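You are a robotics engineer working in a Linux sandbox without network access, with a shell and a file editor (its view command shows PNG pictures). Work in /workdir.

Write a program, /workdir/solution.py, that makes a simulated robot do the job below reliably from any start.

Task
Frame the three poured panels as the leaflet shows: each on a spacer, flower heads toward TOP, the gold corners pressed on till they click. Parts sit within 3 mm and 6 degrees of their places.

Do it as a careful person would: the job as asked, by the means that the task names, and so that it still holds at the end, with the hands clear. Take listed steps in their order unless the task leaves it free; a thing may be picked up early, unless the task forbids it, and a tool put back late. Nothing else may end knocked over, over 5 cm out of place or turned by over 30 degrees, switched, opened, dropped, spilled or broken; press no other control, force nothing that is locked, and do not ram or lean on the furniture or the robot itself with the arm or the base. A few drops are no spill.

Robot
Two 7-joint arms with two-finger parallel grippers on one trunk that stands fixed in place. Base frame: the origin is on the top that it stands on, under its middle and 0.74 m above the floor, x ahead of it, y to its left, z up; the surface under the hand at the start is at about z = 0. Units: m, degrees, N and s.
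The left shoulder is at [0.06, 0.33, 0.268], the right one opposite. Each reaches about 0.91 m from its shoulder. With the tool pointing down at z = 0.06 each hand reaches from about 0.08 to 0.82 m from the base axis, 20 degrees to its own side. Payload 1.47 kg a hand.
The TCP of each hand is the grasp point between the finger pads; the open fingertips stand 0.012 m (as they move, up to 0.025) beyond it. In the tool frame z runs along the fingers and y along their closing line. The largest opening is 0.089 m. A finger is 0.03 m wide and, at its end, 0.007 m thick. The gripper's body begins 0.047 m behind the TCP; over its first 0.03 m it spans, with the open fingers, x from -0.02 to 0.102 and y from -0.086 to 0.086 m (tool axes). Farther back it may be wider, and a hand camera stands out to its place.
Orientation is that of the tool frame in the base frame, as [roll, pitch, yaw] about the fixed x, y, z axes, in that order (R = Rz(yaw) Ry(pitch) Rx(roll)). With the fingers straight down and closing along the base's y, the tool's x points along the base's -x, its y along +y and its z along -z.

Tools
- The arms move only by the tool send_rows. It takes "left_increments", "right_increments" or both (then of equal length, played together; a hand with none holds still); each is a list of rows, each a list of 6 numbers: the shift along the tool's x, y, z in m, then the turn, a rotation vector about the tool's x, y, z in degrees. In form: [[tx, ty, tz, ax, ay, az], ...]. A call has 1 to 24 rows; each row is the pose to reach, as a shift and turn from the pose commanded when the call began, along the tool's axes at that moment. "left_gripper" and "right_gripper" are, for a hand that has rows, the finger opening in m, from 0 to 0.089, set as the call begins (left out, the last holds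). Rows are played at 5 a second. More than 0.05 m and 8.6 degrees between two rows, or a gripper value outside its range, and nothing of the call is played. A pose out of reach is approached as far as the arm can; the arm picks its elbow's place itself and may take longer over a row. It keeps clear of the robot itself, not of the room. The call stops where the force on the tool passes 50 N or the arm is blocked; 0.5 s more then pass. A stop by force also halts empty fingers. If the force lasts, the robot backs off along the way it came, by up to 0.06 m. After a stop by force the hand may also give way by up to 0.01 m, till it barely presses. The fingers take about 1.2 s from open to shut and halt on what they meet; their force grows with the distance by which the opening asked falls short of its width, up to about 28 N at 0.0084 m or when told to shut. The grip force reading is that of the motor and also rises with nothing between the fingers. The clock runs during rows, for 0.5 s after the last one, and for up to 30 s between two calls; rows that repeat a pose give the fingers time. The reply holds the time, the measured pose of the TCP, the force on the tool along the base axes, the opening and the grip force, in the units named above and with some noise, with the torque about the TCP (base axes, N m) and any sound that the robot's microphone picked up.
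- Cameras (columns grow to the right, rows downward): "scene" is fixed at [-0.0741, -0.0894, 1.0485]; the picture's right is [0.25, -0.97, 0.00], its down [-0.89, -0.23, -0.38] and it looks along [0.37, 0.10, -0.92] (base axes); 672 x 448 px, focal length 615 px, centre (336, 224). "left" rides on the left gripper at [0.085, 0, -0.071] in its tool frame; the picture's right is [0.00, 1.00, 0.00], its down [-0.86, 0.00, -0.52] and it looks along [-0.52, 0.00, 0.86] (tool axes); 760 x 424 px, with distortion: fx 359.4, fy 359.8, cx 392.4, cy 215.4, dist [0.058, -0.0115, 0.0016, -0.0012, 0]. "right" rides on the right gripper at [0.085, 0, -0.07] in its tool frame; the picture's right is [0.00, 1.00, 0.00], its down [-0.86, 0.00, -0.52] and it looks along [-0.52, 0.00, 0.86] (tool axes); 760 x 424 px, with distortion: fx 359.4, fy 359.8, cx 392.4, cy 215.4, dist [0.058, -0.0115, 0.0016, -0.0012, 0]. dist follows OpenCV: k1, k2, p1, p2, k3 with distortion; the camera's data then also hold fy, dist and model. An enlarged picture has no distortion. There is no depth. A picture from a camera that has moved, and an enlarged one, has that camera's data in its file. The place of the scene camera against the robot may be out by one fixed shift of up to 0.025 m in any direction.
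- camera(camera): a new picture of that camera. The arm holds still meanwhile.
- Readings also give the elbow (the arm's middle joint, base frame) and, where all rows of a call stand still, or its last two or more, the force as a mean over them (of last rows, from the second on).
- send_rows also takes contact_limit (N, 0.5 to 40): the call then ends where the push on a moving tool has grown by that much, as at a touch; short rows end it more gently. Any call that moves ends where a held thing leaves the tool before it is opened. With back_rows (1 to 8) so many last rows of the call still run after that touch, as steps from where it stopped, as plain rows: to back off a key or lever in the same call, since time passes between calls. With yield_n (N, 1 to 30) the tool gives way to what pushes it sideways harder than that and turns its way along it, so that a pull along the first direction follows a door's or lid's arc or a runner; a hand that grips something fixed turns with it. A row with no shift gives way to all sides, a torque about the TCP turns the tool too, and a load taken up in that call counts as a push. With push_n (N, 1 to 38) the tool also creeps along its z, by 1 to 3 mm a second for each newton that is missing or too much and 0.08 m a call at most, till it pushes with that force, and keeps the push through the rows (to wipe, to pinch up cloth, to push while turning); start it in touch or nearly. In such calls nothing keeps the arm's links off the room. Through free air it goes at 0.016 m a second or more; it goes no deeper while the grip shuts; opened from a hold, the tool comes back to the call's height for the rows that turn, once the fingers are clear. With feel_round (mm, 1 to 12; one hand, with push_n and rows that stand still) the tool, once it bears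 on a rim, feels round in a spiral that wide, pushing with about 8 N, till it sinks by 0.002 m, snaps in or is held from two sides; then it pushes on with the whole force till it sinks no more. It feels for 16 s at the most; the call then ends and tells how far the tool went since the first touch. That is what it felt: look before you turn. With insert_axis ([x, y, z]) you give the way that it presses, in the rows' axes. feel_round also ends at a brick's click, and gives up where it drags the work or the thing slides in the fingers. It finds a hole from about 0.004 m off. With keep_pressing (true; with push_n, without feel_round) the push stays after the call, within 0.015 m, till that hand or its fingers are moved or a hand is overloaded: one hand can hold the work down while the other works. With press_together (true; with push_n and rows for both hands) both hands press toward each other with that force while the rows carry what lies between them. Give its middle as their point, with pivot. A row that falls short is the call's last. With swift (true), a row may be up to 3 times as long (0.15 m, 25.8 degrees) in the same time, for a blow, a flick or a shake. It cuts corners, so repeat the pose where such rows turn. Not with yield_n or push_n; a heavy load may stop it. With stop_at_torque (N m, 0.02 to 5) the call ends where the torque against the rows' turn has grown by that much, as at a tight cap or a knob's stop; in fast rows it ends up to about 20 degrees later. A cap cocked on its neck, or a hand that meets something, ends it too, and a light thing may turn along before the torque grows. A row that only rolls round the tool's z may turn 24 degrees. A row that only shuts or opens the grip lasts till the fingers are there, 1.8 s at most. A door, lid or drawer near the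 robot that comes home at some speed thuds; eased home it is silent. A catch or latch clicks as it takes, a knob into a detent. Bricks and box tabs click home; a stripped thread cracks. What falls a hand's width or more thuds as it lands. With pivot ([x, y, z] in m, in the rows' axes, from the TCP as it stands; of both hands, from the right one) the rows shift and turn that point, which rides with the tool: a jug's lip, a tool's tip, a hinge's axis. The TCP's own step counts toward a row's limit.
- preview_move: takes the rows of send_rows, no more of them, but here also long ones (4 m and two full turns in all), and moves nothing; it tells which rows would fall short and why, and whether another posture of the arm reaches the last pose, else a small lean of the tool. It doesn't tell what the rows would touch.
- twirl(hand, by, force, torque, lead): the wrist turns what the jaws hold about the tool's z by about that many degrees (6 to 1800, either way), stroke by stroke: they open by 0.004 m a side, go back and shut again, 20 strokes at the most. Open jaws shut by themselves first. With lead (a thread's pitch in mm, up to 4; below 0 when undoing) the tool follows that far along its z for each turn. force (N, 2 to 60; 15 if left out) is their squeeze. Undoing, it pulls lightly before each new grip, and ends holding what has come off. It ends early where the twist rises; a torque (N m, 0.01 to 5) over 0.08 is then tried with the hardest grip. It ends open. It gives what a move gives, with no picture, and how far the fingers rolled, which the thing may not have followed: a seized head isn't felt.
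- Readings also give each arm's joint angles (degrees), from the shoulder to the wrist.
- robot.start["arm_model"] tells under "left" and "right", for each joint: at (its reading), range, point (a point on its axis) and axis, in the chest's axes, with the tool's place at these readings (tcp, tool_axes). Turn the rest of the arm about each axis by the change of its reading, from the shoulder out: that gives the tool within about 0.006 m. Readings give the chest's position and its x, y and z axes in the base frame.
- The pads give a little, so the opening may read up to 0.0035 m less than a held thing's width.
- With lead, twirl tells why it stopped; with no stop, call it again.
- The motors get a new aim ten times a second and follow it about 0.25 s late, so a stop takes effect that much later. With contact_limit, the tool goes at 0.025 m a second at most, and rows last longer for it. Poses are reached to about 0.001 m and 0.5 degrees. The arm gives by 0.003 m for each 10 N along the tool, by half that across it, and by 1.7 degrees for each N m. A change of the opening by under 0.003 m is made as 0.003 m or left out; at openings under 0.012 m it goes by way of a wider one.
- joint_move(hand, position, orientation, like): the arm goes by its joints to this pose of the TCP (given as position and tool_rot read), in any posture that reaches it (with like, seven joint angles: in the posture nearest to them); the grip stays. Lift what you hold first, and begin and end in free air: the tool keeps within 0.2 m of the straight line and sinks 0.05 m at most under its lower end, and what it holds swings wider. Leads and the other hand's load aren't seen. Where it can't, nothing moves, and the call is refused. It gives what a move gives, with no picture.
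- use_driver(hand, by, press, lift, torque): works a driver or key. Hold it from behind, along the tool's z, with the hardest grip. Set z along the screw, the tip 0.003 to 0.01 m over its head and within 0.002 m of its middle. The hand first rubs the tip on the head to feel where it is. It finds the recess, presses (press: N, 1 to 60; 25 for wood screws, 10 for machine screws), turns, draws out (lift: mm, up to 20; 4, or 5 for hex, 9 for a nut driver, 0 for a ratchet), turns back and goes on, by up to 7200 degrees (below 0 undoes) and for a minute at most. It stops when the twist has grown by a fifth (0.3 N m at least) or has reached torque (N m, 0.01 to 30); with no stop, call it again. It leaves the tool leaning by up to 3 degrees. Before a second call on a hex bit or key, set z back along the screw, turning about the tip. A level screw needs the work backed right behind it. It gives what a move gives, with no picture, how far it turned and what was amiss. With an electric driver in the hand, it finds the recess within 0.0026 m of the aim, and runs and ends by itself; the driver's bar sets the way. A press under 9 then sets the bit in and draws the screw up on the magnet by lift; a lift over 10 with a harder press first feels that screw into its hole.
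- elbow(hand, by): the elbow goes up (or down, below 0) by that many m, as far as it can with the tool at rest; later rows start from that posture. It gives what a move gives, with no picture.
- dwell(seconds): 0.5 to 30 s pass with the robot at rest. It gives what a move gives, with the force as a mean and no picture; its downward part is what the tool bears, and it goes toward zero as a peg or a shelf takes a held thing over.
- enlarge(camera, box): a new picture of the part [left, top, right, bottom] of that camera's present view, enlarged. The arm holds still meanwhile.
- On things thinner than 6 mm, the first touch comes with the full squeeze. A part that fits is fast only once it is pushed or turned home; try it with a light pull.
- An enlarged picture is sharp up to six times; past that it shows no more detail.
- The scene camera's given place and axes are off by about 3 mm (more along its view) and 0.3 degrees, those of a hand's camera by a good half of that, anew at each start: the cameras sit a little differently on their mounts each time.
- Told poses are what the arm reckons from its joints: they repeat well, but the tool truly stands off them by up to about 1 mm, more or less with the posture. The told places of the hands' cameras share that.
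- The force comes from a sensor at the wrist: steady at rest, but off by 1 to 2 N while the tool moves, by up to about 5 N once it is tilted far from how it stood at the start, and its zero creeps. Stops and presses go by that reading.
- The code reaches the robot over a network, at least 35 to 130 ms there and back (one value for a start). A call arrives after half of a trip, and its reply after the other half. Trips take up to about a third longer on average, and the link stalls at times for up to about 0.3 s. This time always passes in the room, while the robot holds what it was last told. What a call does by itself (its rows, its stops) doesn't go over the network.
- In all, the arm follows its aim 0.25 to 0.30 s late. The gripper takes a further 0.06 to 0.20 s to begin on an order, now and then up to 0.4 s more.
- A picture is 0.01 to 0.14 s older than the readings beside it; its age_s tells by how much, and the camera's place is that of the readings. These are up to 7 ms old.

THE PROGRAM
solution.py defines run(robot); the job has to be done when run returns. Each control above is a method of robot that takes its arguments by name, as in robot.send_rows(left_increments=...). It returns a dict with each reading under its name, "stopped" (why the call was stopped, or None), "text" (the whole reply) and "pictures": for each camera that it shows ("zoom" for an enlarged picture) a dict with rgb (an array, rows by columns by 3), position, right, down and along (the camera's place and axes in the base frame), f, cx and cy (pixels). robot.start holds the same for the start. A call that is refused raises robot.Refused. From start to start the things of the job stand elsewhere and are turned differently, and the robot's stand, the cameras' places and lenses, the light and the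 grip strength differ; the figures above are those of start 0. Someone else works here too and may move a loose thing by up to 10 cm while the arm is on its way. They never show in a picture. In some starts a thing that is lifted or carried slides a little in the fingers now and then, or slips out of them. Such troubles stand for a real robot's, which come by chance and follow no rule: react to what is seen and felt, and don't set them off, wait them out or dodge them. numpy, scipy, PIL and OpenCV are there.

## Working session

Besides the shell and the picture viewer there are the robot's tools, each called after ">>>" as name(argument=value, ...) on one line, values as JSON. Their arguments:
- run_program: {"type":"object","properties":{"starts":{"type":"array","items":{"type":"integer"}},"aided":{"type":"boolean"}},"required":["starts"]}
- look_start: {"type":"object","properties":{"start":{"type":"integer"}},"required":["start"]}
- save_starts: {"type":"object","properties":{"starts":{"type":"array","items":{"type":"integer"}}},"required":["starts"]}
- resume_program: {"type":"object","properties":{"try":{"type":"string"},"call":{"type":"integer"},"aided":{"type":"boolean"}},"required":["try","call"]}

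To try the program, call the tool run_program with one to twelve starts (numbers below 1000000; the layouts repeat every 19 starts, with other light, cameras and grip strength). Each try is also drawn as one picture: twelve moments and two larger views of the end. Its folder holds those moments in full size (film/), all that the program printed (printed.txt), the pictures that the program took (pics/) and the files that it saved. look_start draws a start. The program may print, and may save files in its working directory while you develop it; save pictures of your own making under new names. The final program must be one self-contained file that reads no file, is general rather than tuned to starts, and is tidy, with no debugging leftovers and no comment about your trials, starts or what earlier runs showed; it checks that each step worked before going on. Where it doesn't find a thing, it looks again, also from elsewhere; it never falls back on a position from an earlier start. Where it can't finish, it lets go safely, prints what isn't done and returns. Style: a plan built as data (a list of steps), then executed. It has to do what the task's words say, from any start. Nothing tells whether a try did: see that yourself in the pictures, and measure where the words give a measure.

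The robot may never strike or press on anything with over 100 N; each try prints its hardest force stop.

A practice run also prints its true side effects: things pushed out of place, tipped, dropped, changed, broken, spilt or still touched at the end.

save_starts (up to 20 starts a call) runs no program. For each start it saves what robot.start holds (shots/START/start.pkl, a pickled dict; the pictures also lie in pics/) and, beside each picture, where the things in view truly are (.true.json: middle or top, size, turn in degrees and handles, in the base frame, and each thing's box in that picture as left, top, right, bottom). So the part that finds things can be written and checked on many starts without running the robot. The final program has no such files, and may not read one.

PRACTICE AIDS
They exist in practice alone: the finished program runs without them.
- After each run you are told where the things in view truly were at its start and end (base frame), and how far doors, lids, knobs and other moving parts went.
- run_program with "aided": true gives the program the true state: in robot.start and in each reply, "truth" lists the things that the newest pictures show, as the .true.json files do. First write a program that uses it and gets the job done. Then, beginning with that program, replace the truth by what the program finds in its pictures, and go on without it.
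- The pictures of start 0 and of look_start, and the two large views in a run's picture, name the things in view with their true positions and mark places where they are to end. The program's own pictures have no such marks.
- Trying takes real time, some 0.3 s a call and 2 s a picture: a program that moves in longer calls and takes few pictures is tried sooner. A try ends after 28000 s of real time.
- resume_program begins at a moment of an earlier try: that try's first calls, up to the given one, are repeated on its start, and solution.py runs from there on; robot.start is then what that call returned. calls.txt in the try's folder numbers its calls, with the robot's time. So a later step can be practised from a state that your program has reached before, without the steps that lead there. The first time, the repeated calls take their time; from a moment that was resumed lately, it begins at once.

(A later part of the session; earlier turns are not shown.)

```bash
cd /workdir && sed -n 1,300p src/60_job.py
```

```text
# ------------------------------------------------------------------- grips

TIP_LEANS = (60, -30)  # the hand leans from one to the other to tip a corner over
LEAST_ROOM = 0.0015    # beside the shut fingers
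LEAST_BITE = 0.005


def pinch(pose, lean, width):
    """The stance that has the middle of its fingertips at the pose's origin."""
    return stance_of(pose @ frame(pitch=lean) @ frame((0, 0, fingertip(width))) @ FINGERS_DOWN)


def tip_drop(lean):
    """How far a leaning fingertip's edge hangs below its middle."""
    return 0.015 * abs(np.sin(np.radians(lean)))


def lifted(stance, by):
    return stance + (0, 0, by, 0, 0)


def turns_of(part):
    return range(0, 360, 90 if part.kind.name == CORNER.name else 180)


@dataclass(frozen=True)
class Way:
    """A way to carry a part: the hand, its turns to the part and to the place, and the grip."""
    hand: Hand
    first: int
    second: int
    shift: float
    lean: float

    def held(self, part):
        """The part with its x along the hand's heading."""
        kind = CROSSWISE if part.kind is LYING and self.first % 180 else part.kind
        return Part(kind, part.pose @ frame(yaw=self.first))

    def grasp(self, part):
        kind = part.kind
        tips = (-kind.hold - self.shift, 0, kind.size[2] - kind.bite + tip_drop(self.lean))
        return pinch(part.pose @ frame(tips), self.lean, kind.size[1])

    def room(self, part, others):
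        """The gap between other parts and the shut fingers, which thicken toward the hand."""
        held = self.held(part)
        width = held.kind.size[1]
        fingers = [(x, side * (width / 2 + share * (0.007 + 0.4 * up)), fingertip(width) - up)
                   for x, side, share, up in product((-0.015, 0, 0.015), (-1, 1), (0.3, 1),
                                                     np.arange(0, 0.025, 0.005))]
        points = apply(tool_pose(self.grasp(held)), fingers)
        return min([other.gap(points) for other in others if other.distance(part) < 0.25], default=1)


def lookout(part, turn):
    """The stance whose camera has the whole of a part straight below, between open fingers."""
    pose, length = frame(part.pose[:3, 3], yaw_of(part.pose) + turn), part.kind.size[0]
    x, y, z = apply(pose, (0.056 - max(length / 2 - 0.055, 0), 0, 0))
    return np.array([x, y, max(z, TRAY_FLOOR) + 0.106 + 0.16 * length, yaw_of(pose), 20])


def tipping(part, leans):
    """The stances that take a corner at one lean and set it down at the other, and how far it goes."""
    length, width, height = part.kind.size
    first, second = (tip_drop(lean) + 0.004 for lean in leans)
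    along = np.sign(leans[0]) * (second - length / 2)
    take, put = (pinch(part.pose @ frame((along, 0, up)), lean, width)
                 for up, lean in zip((first, second), leans))
    return take, put, along + np.sign(leans[0]) * (first - height / 2)


def take(hand, part, stance, opening):
    """Takes hold of a part. Fingers that meet something on the way down grip higher, if they can."""
    if not hand.travel(lifted(stance, 0.045), opening=opening):
        hand.failed.append(stance)
        raise Trouble(f"the {hand.side} hand can't get to the {part.kind.name}")
    hand.go(stance, contact_limit=6)
    if hand.pose[2, 3] - stance[2] > part.kind.bite - LEAST_BITE:
        hand.failed.append(stance)
        note("bump", hand, hand.pose[:3, 3] - stance[:3], hand.stopped)
        raise Trouble(f"the fingers can't get round the {part.kind.name}")
    hand.set_opening(0)
    if abs(hand.opening - part.kind.size[1]) > 0.003:
        note("grip", hand)
        hand.set_opening(max(opening, min(hand.opening + 0.008, WIDE_OPEN)))
        raise Trouble(f"the fingers missed the {part.kind.name}")
    x, _, z, _, pitch = stance_of(inv(hand.pose) @ part.pose)
    hand.load = Part(part.kind, frame((x, 0, z), pitch=pitch) @ FINGERS_DOWN)
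    hand.origin = stance_of(hand.pose)


def check_grip(hand):
    if hand.opening < hand.load.kind.size[1] - 0.004:
        name, hand.load = hand.load.kind.name, None
        raise Trouble(f"the {name} slipped out of the fingers")


def follow_load(hand, view):
    """Brings the held part's place in the fingers up to date; False if it doesn't show there."""
    found = fit_held(view, hand.load)
    note("hover", hand, view, found)
    if found.share > 0.5:
        hand.load.pose = inv(view.tool) @ found.pose
    return found.share > 0.5


def carry(hand, stance):
    arrived = hand.travel(stance)
    check_grip(hand)
    if not arrived:
        hand.failed.append(stance)
        raise Trouble(f"the {hand.side} arm can't carry the {hand.load.kind.name} there")


def release(hand, gap):
    hand.set_opening(hand.opening + gap)
    hand.load = None
    hand.rise()


def set_down(hand, stance):
    """Lowers the held part till it stands, and lets go."""
    if hand.go(lifted(stance, 0.012), contact_limit=6):
        hand.go(lifted(stance, -0.008), contact_limit=4, shift=0.002)
    note("set", hand, hand.pose[:3, 3] - stance[:3])
    release(hand, 0.008)


def on_top(hand, part):
    """The easiest stance with the shut fingertips amid a part's top."""
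    top = part.pose @ frame((0, 0, part.kind.size[2]))
    return min((pinch(top @ frame(yaw=turn), 0, 0) for turn in turns_of(part)), key=hand.strain)


def enter_frame(hand, place):
    """Brings a moulding down between its two corners.

    There is hardly any play, so its far end goes in first and is held against that
    corner while the near end follows.
    """
    kind = hand.load.kind
    length = kind.size[0]
    for along, far, near, shift in ((-0.003, 0.010, 0.022, 0.02), (-0.003, -0.007, 0.005, 0.004),
                                    (0.0003, -0.007, 0.005, 0.002), (0.0015, -0.007, -0.006, 0.002),
                                    (0.0002, -0.009, -0.009, 0.002)):
        far_end = frame((length / 2 + along, 0, kind.entry + far - kind.seat),
                        pitch=np.degrees((near - far) / length))
        hand.go(hand.carrying(place @ far_end @ frame((-length / 2, 0, 0))), shift, contact_limit=8)
        note("enter", hand, place)


def insert(hand, place):
    """Lowers the held part onto its pegs or its spacer; True if it went down all the way."""
    kind, home = hand.load.kind, hand.carrying(place)
    if kind in MOULDINGS:
        enter_frame(hand, place)
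    else:
        hand.go(lifted(home, kind.entry + 0.005 - kind.seat), contact_limit=6)
    hand.go(lifted(home, -0.003), 0.002, contact_limit=5)
    note("down", hand, home)
    for radius in (0.001, 0.002, 0.003):
        left = hand.pose[2, 3] - home[2]
        if not 0.0025 < left < 0.0135:
            break
        circle = [(radius * np.cos(a), radius * np.sin(a)) for a in np.arange(12) * np.pi / 5]
        hand.send([home + (x, y, left, 0, 0) for x, y in circle + [(0, 0)] * 3], push_n=5)
        note("circle", hand, home)
    check_grip(hand)
    if hand.pose[2, 3] - home[2] > 0.003:
        return False
    if kind is not CORNER:
        follow_load(hand, hand.view())
    underside = apply(hand.pose @ hand.load.pose, block(kind.size)[::2])
    note("under", hand, (underside[:, 2] * 1000 - kind.seat * 1000).round(1))
    return underside[:, 2].max() < kind.seat + 0.004


def press(hand, corner):
    """Presses a corner with the shut fingertips till it clicks; True if it took the full force."""
    top = on_top(hand, corner)
    for force in (18, 32):
        if hand.sounds and hand.sounds[-1] != "pop":
            break
        if not hand.travel(lifted(top, 0.006), opening=0):
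            raise Trouble("the fingertips can't get onto the corner")
        hand.go(lifted(top, -0.016), 0.001, contact_limit=force)
        note("press", hand, top)
        if not hand.stopped:
            raise Trouble("the corner isn't under the fingertips")
    hand.rise()


# ------------------------------------------------------------------ the job

SURVEY = {"right": (-0.705, -0.525, -0.345, -0.165), "left": (0.485, 0.305, 0.125)}
HOVER = 0.072  # height of a held part's underside while it and its place are measured
TRIES = 10     # for each step
FRAME = Kind("frame", (*BOARD_SIZE[:2], FRAME_TOP), "dark", 0, 0, 0)


class Job:
    """What is known of the table, and the work on it."""

    def __init__(self, robot):
        self.hands = [Hand(robot, side) for side in SURVEY]
        self.uncalibrated = list(self.hands)
        self.board = None
        self.loose = []
        self.done = []
        self.spare_room = None  # where the spacers and panels lay; corners are stood up there
        self.popped = False     # whether a corner was heard to come off again

    def place_of(self, step):
        return self.board @ frame((step.x, step.y, step.kind.seat), step.yaw)

    @property
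    def in_sight(self):
        """The steps done, but for spacers that a panel covers."""
        covered = [step.x for step in self.done if step.kind in PANELS]
        return [step for step in self.done if not (step.kind is SPACER and step.x in covered)]

    @property
    def placed(self):
        return [Part(step.kind, self.place_of(step)) for step in self.in_sight]

    def others(self, part):
        return [other for other in self.loose if other is not part] + self.placed

    def clear_for(self, hand):
        for other in self.hands:
            if other is not hand and not other.park():
                raise Trouble(f"the {other.side} arm can't get out of the way")

    # ---- looking

    def survey(self):
        """Looks the whole table over for the board and the loose parts."""
        views = []
        for hand in self.hands:
            self.clear_for(hand)
            pictures = [hand.picture() for y in SURVEY[hand.side]
                        if hand.travel([0.3, y, 0.26, 90 * hand.sign, 20], opening=WIDE_OPEN)]
            if pictures and hand.white is None:
                hand.white = np.median([table_colour(p["rgb"]) for p in pictures], 0)
            views += [hand.view(picture) for picture in pictures]
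        board = find_board(views, self.board if self.done else None)
        if board is None:
            raise Trouble("the board isn't in sight")
        if self.uncalibrated:
            self.board = board
            while self.uncalibrated:
                self.calibrate(self.uncalibrated[-1])
                self.uncalibrated.pop()
        else:
            self.view_board([board, self.board])
        wanted = [step.kind.name for step in PLAN if step not in self.done]
        self.loose = find_parts(views, [kind for kind in KINDS if kind.name in wanted], self.placed)
        flat = [part.pose[:2, 3] for part in self.loose if part.kind in (SPACER, *PANELS)]
        if flat and self.spare_room is None:
            self.spare_room = (np.min(flat, 0) + np.max(flat, 0)) / 2
        note("survey", hand, self)

    def calibrate(self, hand):
        """Finds how the camera truly sits on the hand, from the board seen from three sides."""
        self.clear_for(hand)
        middle = self.board[:2, 3]
        views = [hand.view() for turn in (-120, 0, 120)
                 if hand.travel([*middle, 0.19, hand.outward(middle) + turn, 20])]
        fits = [fit_board(view, self.board, slack=(0.005, 0.005, 0.003, 0.3, 0.3, 2))
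                for view in views]
        if None in fits:
            raise Trouble("the board's pegs don't show where they should")

        def moved(values):
            return self.board @ frame((*values[6:8], 0), values[8])

        def errors(values):
            for view in views:
                view.correct(nudge(values[:6]))
            return np.concatenate(
                [found.edges.errors(view, moved(values)) * np.sqrt(found.edges.weights)
                 for view, found in zip(views, fits)] + [values[:3] / 0.002, values[3:6] / 0.2])

        scale = [0.001] * 3 + [0.1] * 3 + [0.001, 0.001, 0.1]
        values = least_squares(errors, np.zeros(9), loss="soft_l1", f_scale=0.7, x_scale=scale).x
        hand.mount_fix, self.board = nudge(values[:6]), moved(values)
        note("calib", hand, values, fits)

    def view_board(self, guesses):
        """Measures the board in a view of the whole of it, and gives that view."""
        middle = guesses[0][:2, 3]
        hand = min(self.hands, key=lambda hand: norm(middle - hand.shoulder))
        self.clear_for(hand)
        stances = [np.array([*middle, 0.21, yaw_of(guesses[0]) + turn, 20]) for turn in (90, -90)]
        if not any(hand.travel(stance, opening=WIDE_OPEN) for stance in sorted(stances, key=hand.strain)):
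            raise Trouble(f"the {hand.side} hand can't get above the board")
        view = hand.view()
        shapes = RIM_SHAPES + [(apply(inv(self.board) @ part.pose, bevelled(part.kind.size)),
                                part.kind.tint, 1) for part in self.placed]
```

```bash
cd /workdir && sed -n 300,600p src/60_job.py; cat dev/tail.py dev/build.sh dev/show.sh dev/lib.py dev/track.py
```

```text
                                part.kind.tint, 1) for part in self.placed]
        fits = [fit(view, shapes, guess, (0.01, 0.01, 0, 0, 0, 3), (16, 10, 6, 3)) for guess in guesses]
        note("whole", hand, view, fits, self.board)
        self.board = max(fits, key=lambda found: found.count).pose
        self.follow_board(view)
        return view

    def follow_board(self, view, *hiding):
        """Brings the board's pose up to date from the pegs that show."""
        found = fit_board(view, self.board, [part.solid for part in (*self.placed, *hiding)])
        note("board", None, view, found, self.board)
        if found is None:
            raise Trouble("the board isn't where it was")
        self.board = found.pose

    def look_at(self, hand, part, turn):
        """A view straight down on a part, if possible with the hand turned to it as asked."""
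        self.clear_for(hand)
        turns = sorted(turns_of(part), key=lambda t: hand.strain(lookout(part, t)) + (t != turn) / 2)
        if not any(hand.travel(lookout(part, t), opening=WIDE_OPEN) for t in turns):
            raise Trouble(f"the {hand.side} hand can't get above the {part.kind.name}")
        return hand.view()

    def sight(self, hand, part, turn):
        """Brings what is known of a loose part up to date."""
        for _ in range(2):
            view = self.look_at(hand, part, turn)
            kinds = [kind for kind in KINDS if kind.tint == part.kind.tint]
            seen = [other for other in find_parts([view], kinds, self.placed)
                    if other.kind.name == part.kind.name]
            if not seen:
                raise Trouble(f"the {part.kind.name} isn't where it was")
            found, share = settle(view, min(seen, key=part.distance))
            note("sight", hand, view, found, share)
            moved = part.distance(found)
            part.kind, part.pose = found.kind, found.pose
            if moved < 0.012:
                break

    def sits(self, view, step):
        """Whether the view shows the step's part in its place."""
        place = self.place_of(step)
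        found = fit(view, shape_of(step.kind), place, (0.002, 0.002, 0, 0, 0, 2), (8, 5, 3, 3))
        error = inv(place) @ found.pose
        note("check", None, view, found, error, step)
        return found.share > 0.4 and norm(error[:2, 3]) < 0.003 and abs(yaw_of(error)) < 4

    def check(self, hand, step, turn=0):
        """Looks closely at a part that has been put in, and counts the step as done if it sits."""
        if step in self.done:
            self.done.remove(step)
        part = Part(step.kind, self.place_of(step))
        view = self.look_at(hand, part, turn)
        self.follow_board(view, part)
        if not self.sits(view, step):
            raise Trouble(f"the {step.kind.name} doesn't sit in its place")
        self.done.append(step)

    # ---- choosing

    def ways(self, part, place):
        """All ways to bring a part to a place, the easiest first, each with its two stances."""
        shifts = (0,) if part.kind.name == CORNER.name else (0, 0.015, 0.03, 0.045)
        symmetry = 360 if part.kind in PANELS else 90 if part.kind in (CORNER, INVERTED) else 180
        others, ways = self.others(part), []
        for options in product(self.hands, turns_of(part), turns_of(part), shifts, (0, 15, -15)):
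            way = Way(*options)
            if (way.first - way.second) % symmetry:
                continue
            held = way.held(part)
            stances = way.grasp(held), way.grasp(Part(held.kind, place @ frame(yaw=way.second)))
            cost = (sum(map(way.hand.strain, stances)) + 25 * way.shift + abs(way.lean) / 10
                    + (held.kind is CROSSWISE) + 6 * ramp(way.room(part, others), 0.005, 0))
            ways.append((cost, way, stances))
        return sorted(ways, key=lambda item: item[0])

    def choose(self, part, place):
        for cost, way, stances in self.ways(part, place)[:24]:
            self.clear_for(way.hand)
            if all(map(way.hand.can_stand, stances)):
                note("way", way.hand, part.kind.name, way.first, way.second, way.shift, way.lean, round(cost, 1))
                return way
        raise Trouble(f"no arm can bring the {part.kind.name} to its place")

    def stage(self, part):
        """The hand and the place that suit best for standing a corner up."""
        others = self.others(part) + [Part(FRAME, self.board)]

        def cost(option):
            hand, place = option
            stances = tipping(Part(LYING, place), TIP_LEANS)[:2]
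            body = np.vstack([apply(tool_pose(stance), BODY) for stance in stances])
            return (sum(map(hand.strain, stances)) + 10 * norm(place[:2, 3] - self.spare_room)
                    + 6 * ramp(min(other.gap(body) for other in others), 0.04, 0))

        spots = self.spare_room + box((-0.03, 0, 0.03), (-0.03, 0, 0.03))
        return min(((hand, frame((*spot, TRAY_FLOOR), yaw))
                    for hand, spot, yaw in product(self.hands, spots, range(0, 360, 30))), key=cost)

    def pick_for(self, step):
        """The loose part that suits a step best. One that is half stood up comes first."""
        missing = sum(other.kind is step.kind and other not in self.done for other in PLAN)
        spares = [part for part in self.loose if part.kind.name == step.kind.name][:missing]
        if not spares:
            raise Trouble(f"no {step.kind.name} is in sight")

        def cost(part):
            staged = step.kind is CORNER and norm(part.pose[:2, 3] - self.spare_room) < 0.06
            easiest = self.ways(part, self.place_of(step))[0][0]
            return easiest + 20 * (part.kind is not step.kind) - 40 * staged

        return min(spares, key=cost)

    # ---- moving parts

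    def make_room(self, way, part):
        """Drags a part clear of its neighbours, with the shut fingertips on its top."""
        hand, others = way.hand, self.others(part)
        top = on_top(hand, part)

        def cost(shift):
            half, moved = (Part(part.kind, frame(shift * k) @ part.pose) for k in (0.5, 1))
            clash = min(other.gap(np.vstack([half.girdle, moved.girdle])) for other in others)
            return (6 * ramp(way.room(moved, others), 0.008, 0) + 10 * ramp(clash, 0, -0.003)
                    + 40 * norm(shift) + hand.strain(top + (*shift, 0, 0)))

        shift = min((part.pose[:3, :3] @ frame(yaw=turn)[:3, 0] * (length, length, 0)
                     for length, turn in product((0.015, 0.03, 0.045), range(0, 360, 45))), key=cost)
        goal = top + (*shift, 0, 0)
        hand.failed.append(goal)
        if not hand.travel(lifted(top, 0.008), opening=0):
            raise Trouble(f"the fingertips can't get onto the {part.kind.name}")
        hand.go(lifted(top, -0.006), 0.001, contact_limit=3)
        if hand.stopped:
            start = lifted(hand.stance, -0.0015)
            hand.go(start)
            hand.go(start + (*shift, 0, 0), 0.003, contact_limit=7)
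            part.pose = frame((*(hand.pose[:2, 3] - start[:2]), 0)) @ part.pose
        note("drag", hand, shift * 1000, hand.stopped)
        hand.rise()

    def fetch(self, part, place):
        """Takes up a part for a place, and gives the way; None if something else has to come first."""
        kind, looked = part.kind, []
        way = self.choose(part, place)
        while way.hand not in looked:
            looked.append(way.hand)
            self.sight(way.hand, part, way.first)
            if part.kind is not kind:
                return None
            way = self.choose(part, place)
        held, room = way.held(part), way.room(part, self.others(part))
        if room < LEAST_ROOM:
            self.make_room(way, part)
            return None
        spread = np.clip(2 * room - 0.003, 0.005, 0.014)
        take(way.hand, held, way.grasp(held), held.kind.size[1] + spread)
        return way

    def stand_up(self, part):
        """Brings a corner to the spare room and tips it a quarter turn, toward its hole."""
        hand, place = self.stage(part)

        def turn_to_stage():
            turn = wrap(yaw_of(place) - yaw_of(part.pose))
            rest = wrap(turn, 180 if part.kind is LYING else 90)
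            there = abs(rest) < 15 and norm(part.pose[:2, 3] - place[:2, 3]) < 0.02
            return round(turn - rest) % 360 if there else None

        if turn_to_stage() is None:
            way = self.fetch(part, place)
            if way is None:
                return
            stance = way.hand.carrying(place @ frame(yaw=way.second))
            carry(way.hand, lifted(stance, 0.04))
            set_down(way.hand, stance)
            part.pose = place
        self.sight(hand, part, turn_to_stage())
        if part.kind is CORNER or turn_to_stage() is None:
            return
        part.pose = frame((*part.pose[:2, 3], TRAY_FLOOR), yaw_of(part.pose) + turn_to_stage())
        leans = TIP_LEANS
        if part.kind is LYING:
            if not hand.travel(lifted(tipping(part, leans[::-1])[0], 0.06)):
                raise Trouble("the camera can't get to see the corner's end")
            end = part.pose @ frame((-LYING.size[0] / 2, 0, LYING.size[2] / 2), pitch=90)
            if hollow(hand.view(), end) < 0.45:
                leans = leans[::-1]
        first, second, along = tipping(part, leans)
        take(hand, part, first, part.kind.size[1] + 0.014)
        if not (hand.go(lifted(first, 0.03)) and hand.go(lifted(second, 0.03))):
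            hand.failed += [first, second]
            raise Trouble(f"the {hand.side} arm can't tip the corner")
        check_grip(hand)
        set_down(hand, second)
        part.kind = CORNER if part.kind is LYING else LYING
        part.pose = part.pose @ frame((along, 0, 0))

    def seat(self, hand, step, turn):
        """Puts the held part in, measuring it and its place anew before each attempt."""
        kind = step.kind
        inward = 0.025 * np.sign((step.x, step.y)) * (kind in MOULDINGS)  # so that its pegs show
        for _ in range(4):
            hover = self.board @ frame((*((step.x, step.y) - inward), HOVER), step.yaw + turn)
            carry(hand, hand.carrying(hover))
            view = hand.view()
            if not follow_load(hand, view):
                raise Trouble(f"the {kind.name} has slid too far in the fingers")
            self.follow_board(view, Part(kind, view.tool @ hand.load.pose))
            if insert(hand, self.place_of(step) @ frame(yaw=turn)):
                release(hand, 0.005)
                return
        hand.failed.append(hand.carrying(self.place_of(step) @ frame(yaw=turn)))
        raise Trouble(f"the {kind.name} won't go home")

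    def do(self, step):
        """Carries out one step of the plan, and checks it."""
        part, way = self.pick_for(step), None
        for _ in range(8):
            if part.kind is not step.kind:
                self.stand_up(part)
            elif way := self.fetch(part, self.place_of(step)):
                break
        else:
            raise Trouble(f"the {step.kind.name} can't be got ready")
        way.hand.sounds.clear()
        self.seat(way.hand, step, way.second)
        self.loose.remove(part)
        self.check(way.hand, step, way.second)
        if step.kind is CORNER:
            press(way.hand, Part(CORNER, self.place_of(step)))

    def inspect(self):
        """Looks the finished frame over; a part that doesn't sit is no longer counted as done."""
        view = self.view_board([self.board])
        for step in self.in_sight:
            if not self.sits(view, step):
                middle = self.place_of(step)[:2, 3]
                self.check(min(self.hands, key=lambda hand: norm(middle - hand.shoulder)), step)

    def let_go(self):
        """Puts back whatever is held, and lifts the hands."""
        for hand in self.hands:
            if hand.load is not None:
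                hand.travel(lifted(hand.origin, 0.04))
                set_down(hand, hand.origin)
            hand.rise()


def run(robot):
    job = Job(robot)
    for hand in job.hands:
        x, y, _, heading, _ = hand.stance
        hand.go([min(x, 0.3), y, 0.22, heading, 0])
    troubles, unsure = Counter(), True
    while max(troubles.values(), default=0) < TRIES:
        step = next((step for step in PLAN if step not in job.done), None)
        try:
            if unsure:
                job.survey()
            unsure = False
            if step is None:
                job.inspect()
                break
            job.do(step)
        except (Trouble, robot.Refused) as trouble:
            print(f"Trouble: {trouble}.")
            job.let_go()
            troubles[step] += 1
            unsure = True
    for hand in job.hands:
        hand.park()
    for step in PLAN:
        if step not in job.done:
            print(f"Not done: the {step.kind.name} at ({step.x}, {step.y}) on the board.")


# ---- development hooks
import pickle, time
np.set_printoptions(precision=2, suppress=True, linewidth=200)
LOG = []; TRUTH = []; ROBOT = []
def near_truth(name, xy):
    T = [t for t in TRUTH if 'size' in t and all(w in t['name'] for w in name.split()) and 'tray' not in t['name']]
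    return min(T, key=lambda t: norm(np.array(t['centre'][:2]) - xy)) if T else None
def against(name, pose, size, ref):
    c = apply(pose, (0, 0, size[2] / 2)); t = near_truth(name, c[:2])
    if t is None: return ''
    d = ref[:3, :3].T @ (c - t['centre']) * 1000
    return 'err %s yaw %.0f tilt %s z %s' % (d[:2].round(1), wrap(yaw_of(pose) - t['yaw'], 90), t['tilt'], t['foot_top_z'])
def dump(view, fits, tag):
    im = (np.clip(view.rgb, 0, 1) * 255).astype(np.uint8)[:, :, ::-1].copy()
    for f in fits:
        e = f.edges; er = e.errors(view, f.pose)
        for p, w, r in zip(view.project(apply(f.pose, e.points)), e.weights, er):
            cv2.circle(im, tuple(p.round().astype(int)), 1, (0, 255, 0) if w > 0 and abs(r) < 1.5 else (0, 0, 255), -1)
    cv2.imwrite('d%03d_%s.jpg' % (len(LOG), tag), im)
def mm(t): return np.r_[t[:3] * 1000, t[3:]].round(1)
OUT = []
def say(*x):
    OUT.append(' '.join(map(str, x))); open('log.txt', 'a').write(OUT[-1] + '\n')
_print = print
def print(*x):
    say(*x)
    if str(x[0]).startswith(('Trouble', 'Not done', 'cpu')): _print(CALLS[0], *x)
def note(tag, hand, *a):
    p = lambda *x: say('%3d/%d %s %-6s' % (CALLS[0], len(LOG), hand.side[0].upper() if hand else ' ', tag), *x)
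    F = lambda: np.array(REPLIES[-1][3][hand.side + '_ft_force']).round(0)
    if tag == 'calib': p(mm(a[0][:6]), np.array([f.share for f in a[1]]))
    elif tag == 'survey': p(a[0].board[:2, 3].round(3), round(yaw_of(a[0].board)), ' '.join('%s(%d,%d,%d)' % (q.kind.name[:3] + 'L' * (q.kind is LYING), *(q.pose[:2, 3] * 1000), yaw_of(q.pose)) for q in a[0].loose))
    elif tag == 'sight':
        k = a[1].kind
        p(k.name + ' L' * (k is LYING) + ' INV' * (k is INVERTED), (a[1].pose[:3, 3] * 1000).round(), '%.2f' % a[2], against(k.name, a[1].pose, k.size, hand.pose))
    elif tag == 'grip': p('%.1f' % (hand.opening * 1000))
    elif tag == 'hover':
        view, held = a
        p(hand.load.kind.name[:6], mm(twist_of(inv(view.tool @ hand.load.pose) @ held.pose))[[0, 1, 2, 4, 5]], held.count, '%.2f' % held.share, against(hand.load.kind.name, held.pose, hand.load.kind.size, hand.pose).split(' z ')[0])
    elif tag == 'board': p(*((mm(twist_of(inv(a[2]) @ a[1].pose))[[0, 1, 5]], a[1].count, '%.2f' % a[1].share) if a[1] else ('NONE',)))
    elif tag == 'whole': p(*[(mm(twist_of(inv(a[2]) @ f.pose))[[0, 1, 5]].tolist(), f.count, round(f.share, 2)) for f in a[1]])
    elif tag in ('down', 'press', 'circle'):
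        d = hand.pose[:3, :3].T @ (hand.pose[:3, 3] - a[0][:3]); p((d * 1000).round(1), 'F', F(), hand.sounds or '')
    elif tag == 'enter': p(mm(twist_of(inv(a[0]) @ hand.pose @ hand.load.pose)), 'F', F(), 'STOP' * bool(hand.stopped))
    elif tag == 'check':
        view, found, error, step = a
        p(step.kind.name[:6], mm(twist_of(error))[[0, 1, 5]], found.count, '%.2f' % found.share)
    elif tag in ('set', 'bump'): p((a[0] * 1000).round(1), *[str(x)[:40] for x in a[1:]])
    else: p(*a)
CALLS = [0]; REPLIES = []; STATES = {}
class Spy:
    def __init__(s, r): s.r = r; s.start = r.start; s.Refused = r.Refused
    def __getattr__(s, n):
        f = getattr(s.r, n)
        def g(**k):
            CALLS[0] += 1
            try: r = f(**k)
            except s.r.Refused as e:
                print('    REFUSED', CALLS[0], n, k.get('hand'), np.array(k.get('position', [0])).round(2), np.array(k.get('orientation', [0])).round(), str(e)[:100]); raise
            REPLIES.append((CALLS[0], n, k, {a: b for a, b in r.items() if a != 'pictures'}, list(r.get('pictures') or {})))
            if n == 'camera':
                TRUTH[:] = r.get('truth') or []
                h = [h for h in HANDS if h.side == k['camera']][0]
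                pic = dict(r['pictures'][k['camera']])
                LOG.append(dict(pic=pic, side=h.side, mount=h.mount, fix=h.mount_fix, white=h.white, opening=h.opening, truth=r.get('truth'), load=h.load and (h.load.kind.name, h.load.pose.copy())))
            if n == 'preview_move' and 'no clear' in r['text']: print('    preview', list(k)[0][:5], r['text'][:150].replace('\n', ' '))
            if n in ('send_rows', 'joint_move'):
                if r['stopped'] and 'as much as' not in r['stopped'] and 'feel_round' not in k: print('    STOP', CALLS[0], n, r['stopped'][:200])
                if 'heard' in r['text'] and 'feel_round' not in k: print('    HEARD', CALLS[0], [l for l in r['text'].split('\n') if 'heard' in l])
            return r
        return g
HANDS = []
_init = Hand.__init__
def _hand(s, *a): _init(s, *a); HANDS.append(s)
Hand.__init__ = _hand
ALLK = KINDS + [INVERTED, CROSSWISE]
def freeze(job):
    return dict(board=job.board.tolist(), spare=job.spare_room.tolist(), done=[PLAN.index(s) for s in job.done], loose=[(ALLK.index(p.kind), p.pose.tolist()) for p in job.loose],
                hands=[(h.mount_fix.tolist(), h.white.tolist(), h.mount.tolist(), h.aim.tolist()) for h in job.hands])
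def thaw(robot, d):
    job = Job(robot); job.uncalibrated = []; job.board = np.array(d['board']); job.spare_room = np.array(d['spare']); job.done = [PLAN[i] for i in d['done']]
    job.loose = [Part(ALLK[k], np.array(p)) for k, p in d['loose']]
    for h, v in zip(job.hands, d['hands']): h.mount_fix, h.white, h.mount, h.aim = map(np.array, v)
    return job
_do = Job.do
def do(job, step):
    STATES[CALLS[0]] = freeze(job); print('---- call', CALLS[0], 'step', PLAN.index(step), step.kind.name)
    return _do(job, step)
Job.do = do
_run = run
def run(robot):
    t0 = time.process_time()
    try: _run(Spy(robot))
    finally:
        for e in LOG: e['pic']['rgb'] = cv2.imencode('.png', e['pic']['rgb'])[1]
        pickle.dump(LOG, open('log.pkl', 'wb')); pickle.dump((REPLIES, STATES), open('calls.pkl', 'wb')); print('cpu %.0f calls %d pics %d' % (time.process_time() - t0, CALLS[0], len(LOG)))
#!/bin/bash
cd /workdir; python3 - "$@" <<'P'
import glob,sys
s='\n\n'.join(open(f).read().strip('\n')+'\n' for f in sorted(glob.glob('src/*.py')))
for f in sys.argv[1:]: s+=open(f).read()
compile(s,'s','exec'); open('solution.py','w').write(s)
P
#!/bin/bash
# show.sh RUN [pattern]
for d in /workdir/runs/$1*; do echo "== ${d##*/}"; grep -E "${2:-Trouble|Not done|STOP |HEARD.*(pop|thud)|REFUSED|bump|grip|drag|Error|cpu|NONE}" $d/log.txt | cut -c1-${3:-170}; done
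import glob,pickle,sys,time
for f in sorted(glob.glob('/workdir/src/*.py')): exec(compile(open(f).read(),f,'exec'))
np.set_printoptions(precision=2,suppress=True,linewidth=170)
def logs(pat='runs/01[01]_*'):
    for d in sorted(glob.glob('/workdir/'+pat)):
        L=pickle.load(open(d+'/log.pkl','rb'))
        for h in('left','right'):
            E=[e for e in L if e['hand']==h]
            W=np.median([table_colour(e['pic']['rgb']) for e in E if e['tag']=='survey'],0)
            M=inv(E[-1]['pose'])@camera_pose(E[-1]['pic'])
            for e in E: e['view']=View(e['pic'],M,np.eye(4),W,e['opening'])
        T={}
        for e in L:
            for t in e['truth']:
                if 'size' in t: T[(t['name'],round(t['centre'][0],2),round(t['centre'][1],2))]=t
        yield d.split('_')[-1],L,list(T.values())
def draw(view,fits,scale=1,mask=True):
    im=(np.clip(view.rgb,0,1)*255).astype(np.uint8)[:,:,::-1].copy()
    if mask:
        c,_=cv2.findContours((view.free<.5).astype(np.uint8),cv2.RETR_LIST,cv2.CHAIN_APPROX_NONE); cv2.drawContours(im,c,-1,(255,255,0),1)
    im=cv2.resize(im,None,fx=scale,fy=scale,interpolation=cv2.INTER_CUBIC)
    for f in fits:
        e=f.edges; er=e.errors(view,f.pose)
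        for p,w,r in zip(view.project(apply(f.pose,e.points)),e.weights,er):
            cv2.circle(im,tuple(((p+.5)*scale-.5).round().astype(int)),1 if scale>1 else 0,(0,255,0) if w>0 and abs(r)<1.5 else (0,0,255),-1)
    return im
def sheet(ims,cols,scale=1,out='/workdir/view/a.png'):
    H=max(i.shape[0] for i in ims);W=max(i.shape[1] for i in ims)
    ims=[cv2.copyMakeBorder(i,0,H-i.shape[0],0,W-i.shape[1],0) for i in ims]
    while len(ims)%cols: ims.append(ims[0]*0)
    cv2.imwrite(out,cv2.resize(np.vstack([np.hstack(ims[i:i+cols]) for i in range(0,len(ims),cols)]),None,fx=scale,fy=scale,interpolation=cv2.INTER_AREA))
def load(run):
    L=pickle.load(open(glob.glob('/workdir/runs/'+run+'*')[0]+'/log.pkl','rb'))
    W={e['side']:e['white'] for e in L if e['white'] is not None}
    def view(n):
        e=L[n-1]; p=dict(e['pic']); p['rgb']=cv2.imdecode(p['rgb'],1)
        return View(p,e['mount'],e['fix'],W[e['side']],e['opening'])
    return L,view
exec(open('/workdir/dev/lib.py').read())
def pose_of(r,s):
    a,b,c=r[s+'_tool_rot']; return frame(r[s+'_position'],c,b,a)
def trace(run):
    R,S=pickle.load(open(glob.glob('/workdir/runs/'+run+'*')[0]+'/calls.pkl','rb'))
    cmd={}; out=[]
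    for n,name,k,r,_ in R:
        if name=='joint_move':
            s=k['hand']; o=k['orientation']; cmd[s]=None if r['stopped'] else frame(k['position'],o[2],o[1],o[0])
        elif name=='send_rows':
            s='left' if 'left_increments' in k else 'right'
            if cmd.get(s) is not None: cmd[s]=cmd[s]@nudge(np.array(k[s+'_increments'][-1],float))
            if r['stopped'] or 'push_n' in k: cmd[s]=None
        else: continue
        out.append((n,name,s,k,r,cmd.get(s),pose_of(r,s)))
    return out
```

```bash
cd /workdir && for s in 31 36 37 29; do dev/show.sh 019_start$s 'Trouble|Not done|STOP |HEARD.*(pop|thud)|REFUSED|bump|grip|Error|cpu|NONE|---- ' 150 | head -60; done
```

```text
== 019_start31
---- call 67 step 0 spacer
---- call 100 step 1 spacer
---- call 131 step 2 spacer
---- call 162 step 3 blue panel
---- call 191 step 4 teal panel
---- call 219 step 5 purple panel
---- call 250 step 6 corner
---- call 292 step 7 corner
---- call 377 step 8 corner
    REFUSED 442 joint_move right [ 0.12 -0.23  0.11] [180.   0.  94.] it found no way there; nothing moved
Trouble: the right arm can't carry the corner there.
---- call 494 step 8 corner
Trouble: no arm can bring the corner to its place.
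---- call 569 step 8 corner
Trouble: no arm can bring the corner to its place.
---- call 644 step 8 corner
Trouble: no arm can bring the corner to its place.
---- call 719 step 8 corner
Trouble: no arm can bring the corner to its place.
---- call 794 step 8 corner
Trouble: no arm can bring the corner to its place.
---- call 869 step 8 corner
Trouble: no arm can bring the corner to its place.
---- call 944 step 8 corner
Trouble: no arm can bring the corner to its place.
---- call 1019 step 8 corner
Trouble: no arm can bring the corner to its place.
---- call 1094 step 8 corner
Trouble: no arm can bring the corner to its place.
Not done: the corner at (0.1235, -0.095) on the board.
Not done: the corner at (0.1235, 0.095) on the board.
Not done: the long moulding at (0, 0.095) on the board.
Not done: the long moulding at (0, -0.095) on the board.
Not done: the short moulding at (-0.1235, 0) on the board.
Not done: the short moulding at (0.1235, 0) on the board.
cpu 52 calls 1131 pics 122
== 019_start36
---- call 68 step 0 spacer
---- call 100 step 1 spacer
---- call 130 step 2 spacer
---- call 160 step 3 blue panel
---- call 190 step 4 teal panel
Trouble: the teal panel can't be got ready.
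---- call 361 step 4 teal panel
---- call 393 step 5 purple panel
---- call 424 step 6 corner
    REFUSED 457 joint_move right [ 0.23 -0.62  0.11] [180. -60. -29.] it found no way there; nothing moved
Trouble: the right hand can't get to the corner.
---- call 499 step 6 corner
---- call 574 step 7 corner
---- call 648 step 8 corner
---- call 726 step 9 corner
---- call 802 step 10 long moulding
Trouble: the long moulding won't go home.
---- call 920 step 10 long moulding
---- call 953 step 11 long moulding
    REFUSED 1002 joint_move left [ 0.22 -0.27  0.15] [-180.  -20.  -92.] it found no way there; nothing moved
    REFUSED 1004 joint_move left [ 0.22 -0.27  0.15] [180. -20.  88.] it found no way there; nothing moved
Trouble: the left hand can't get above the long moulding.
1048/123   board  NONE
Trouble: the board isn't where it was.
1090/131   board  NONE
Trouble: the board isn't where it was.
1132/139   board  NONE
Trouble: the board isn't where it was.
1174/147   board  NONE
Trouble: the board isn't where it was.
1216/155   board  NONE
Trouble: the board isn't where it was.
1258/163   board  NONE
Trouble: the board isn't where it was.
1300/171   board  NONE
Trouble: the board isn't where it was.
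1342/179   board  NONE
Trouble: the board isn't where it was.
---- call 1384 step 11 long moulding
Trouble: the long moulding has slid too far in the fingers.
Not done: the long moulding at (0, -0.095) on the board.
Not done: the short moulding at (-0.1235, 0) on the board.
Not done: the short moulding at (0.1235, 0) on the board.
cpu 56 calls 1444 pics 192
== 019_start37
---- call 69 step 0 spacer
---- call 98 step 1 spacer
---- call 126 step 2 spacer
---- call 155 step 3 blue panel
---- call 184 step 4 teal panel
Trouble: the teal panel can't be got ready.
---- call 346 step 4 teal panel
Trouble: the teal panel has slid too far in the fingers.
---- call 432 step 4 teal panel
---- call 460 step 5 purple panel
473/61 R bump   [-0.3 -0.8  8.1] stopped in row 3 (right hand): the force
Trouble: the fingers can't get round the purple panel.
---- call 515 step 5 purple panel
---- call 544 step 6 corner
Trouble: the fingertips can't get onto the corner.
---- call 624 step 7 corner
    REFUSED 703 joint_move right [ 0.16 -0.2   0.11] [180.   0.   9.] it found no way there; nothing moved
Trouble: the fingertips can't get onto the corner.
---- call 746 step 8 corner
---- call 819 step 9 corner
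---- call 896 step 10 long moulding
---- call 929 step 11 long moulding
---- call 973 step 12 short moulding
    REFUSED 1036 joint_move left [ 0.18 -0.26  0.14] [-180.  -20.  -81.] it found no way there; nothing moved
    REFUSED 1038 joint_move left [ 0.18 -0.31  0.14] [180. -20.  99.] it found no way there; nothing moved
Trouble: the left hand can't get above the short moulding.
1082/130   board  NONE
Trouble: the board isn't where it was.
1124/138   board  NONE
Trouble: the board isn't where it was.
1166/146   board  NONE
Trouble: the board isn't where it was.
1208/154   board  NONE
Trouble: the board isn't where it was.
1250/162   board  NONE
Trouble: the board isn't where it was.
1292/170   board  NONE
Trouble: the board isn't where it was.
1334/178   board  NONE
Trouble: the board isn't where it was.
1376/186   board  NONE
Trouble: the board isn't where it was.
1418/194   board  NONE
Trouble: the board isn't where it was.
Not done: the short moulding at (-0.1235, 0) on the board.
Not done: the short moulding at (0.1235, 0) on the board.
cpu 60 calls 1424 pics 194
== 019_start29
---- call 67 step 0 spacer
---- call 95 step 1 spacer
---- call 126 step 2 spacer
---- call 155 step 3 blue panel
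---- call 185 step 4 teal panel
Trouble: the teal panel can't be got ready.
---- call 368 step 4 teal panel
Trouble: the teal panel can't be got ready.
---- call 555 step 4 teal panel
---- call 584 step 5 purple panel
---- call 614 step 6 corner
Trouble: the corner doesn't sit in its place.
---- call 738 step 6 corner
Trouble: the right arm can't tip the corner.
    REFUSED 782 joint_move right [ 0.29 -0.39  0.11] [180.  30.  31.] it found no way there; nothing moved
---- call 830 step 6 corner
---- call 905 step 7 corner
---- call 983 step 8 corner
---- call 1062 step 9 corner
---- call 1139 step 10 long moulding
Trouble: the long moulding won't go home.
---- call 1271 step 10 long moulding
Trouble: the long moulding won't go home.
---- call 1396 step 10 long moulding
---- call 1439 step 11 long moulding
---- call 1473 step 12 short moulding
---- call 1505 step 13 short moulding
cpu 63 calls 1581 pics 175
```

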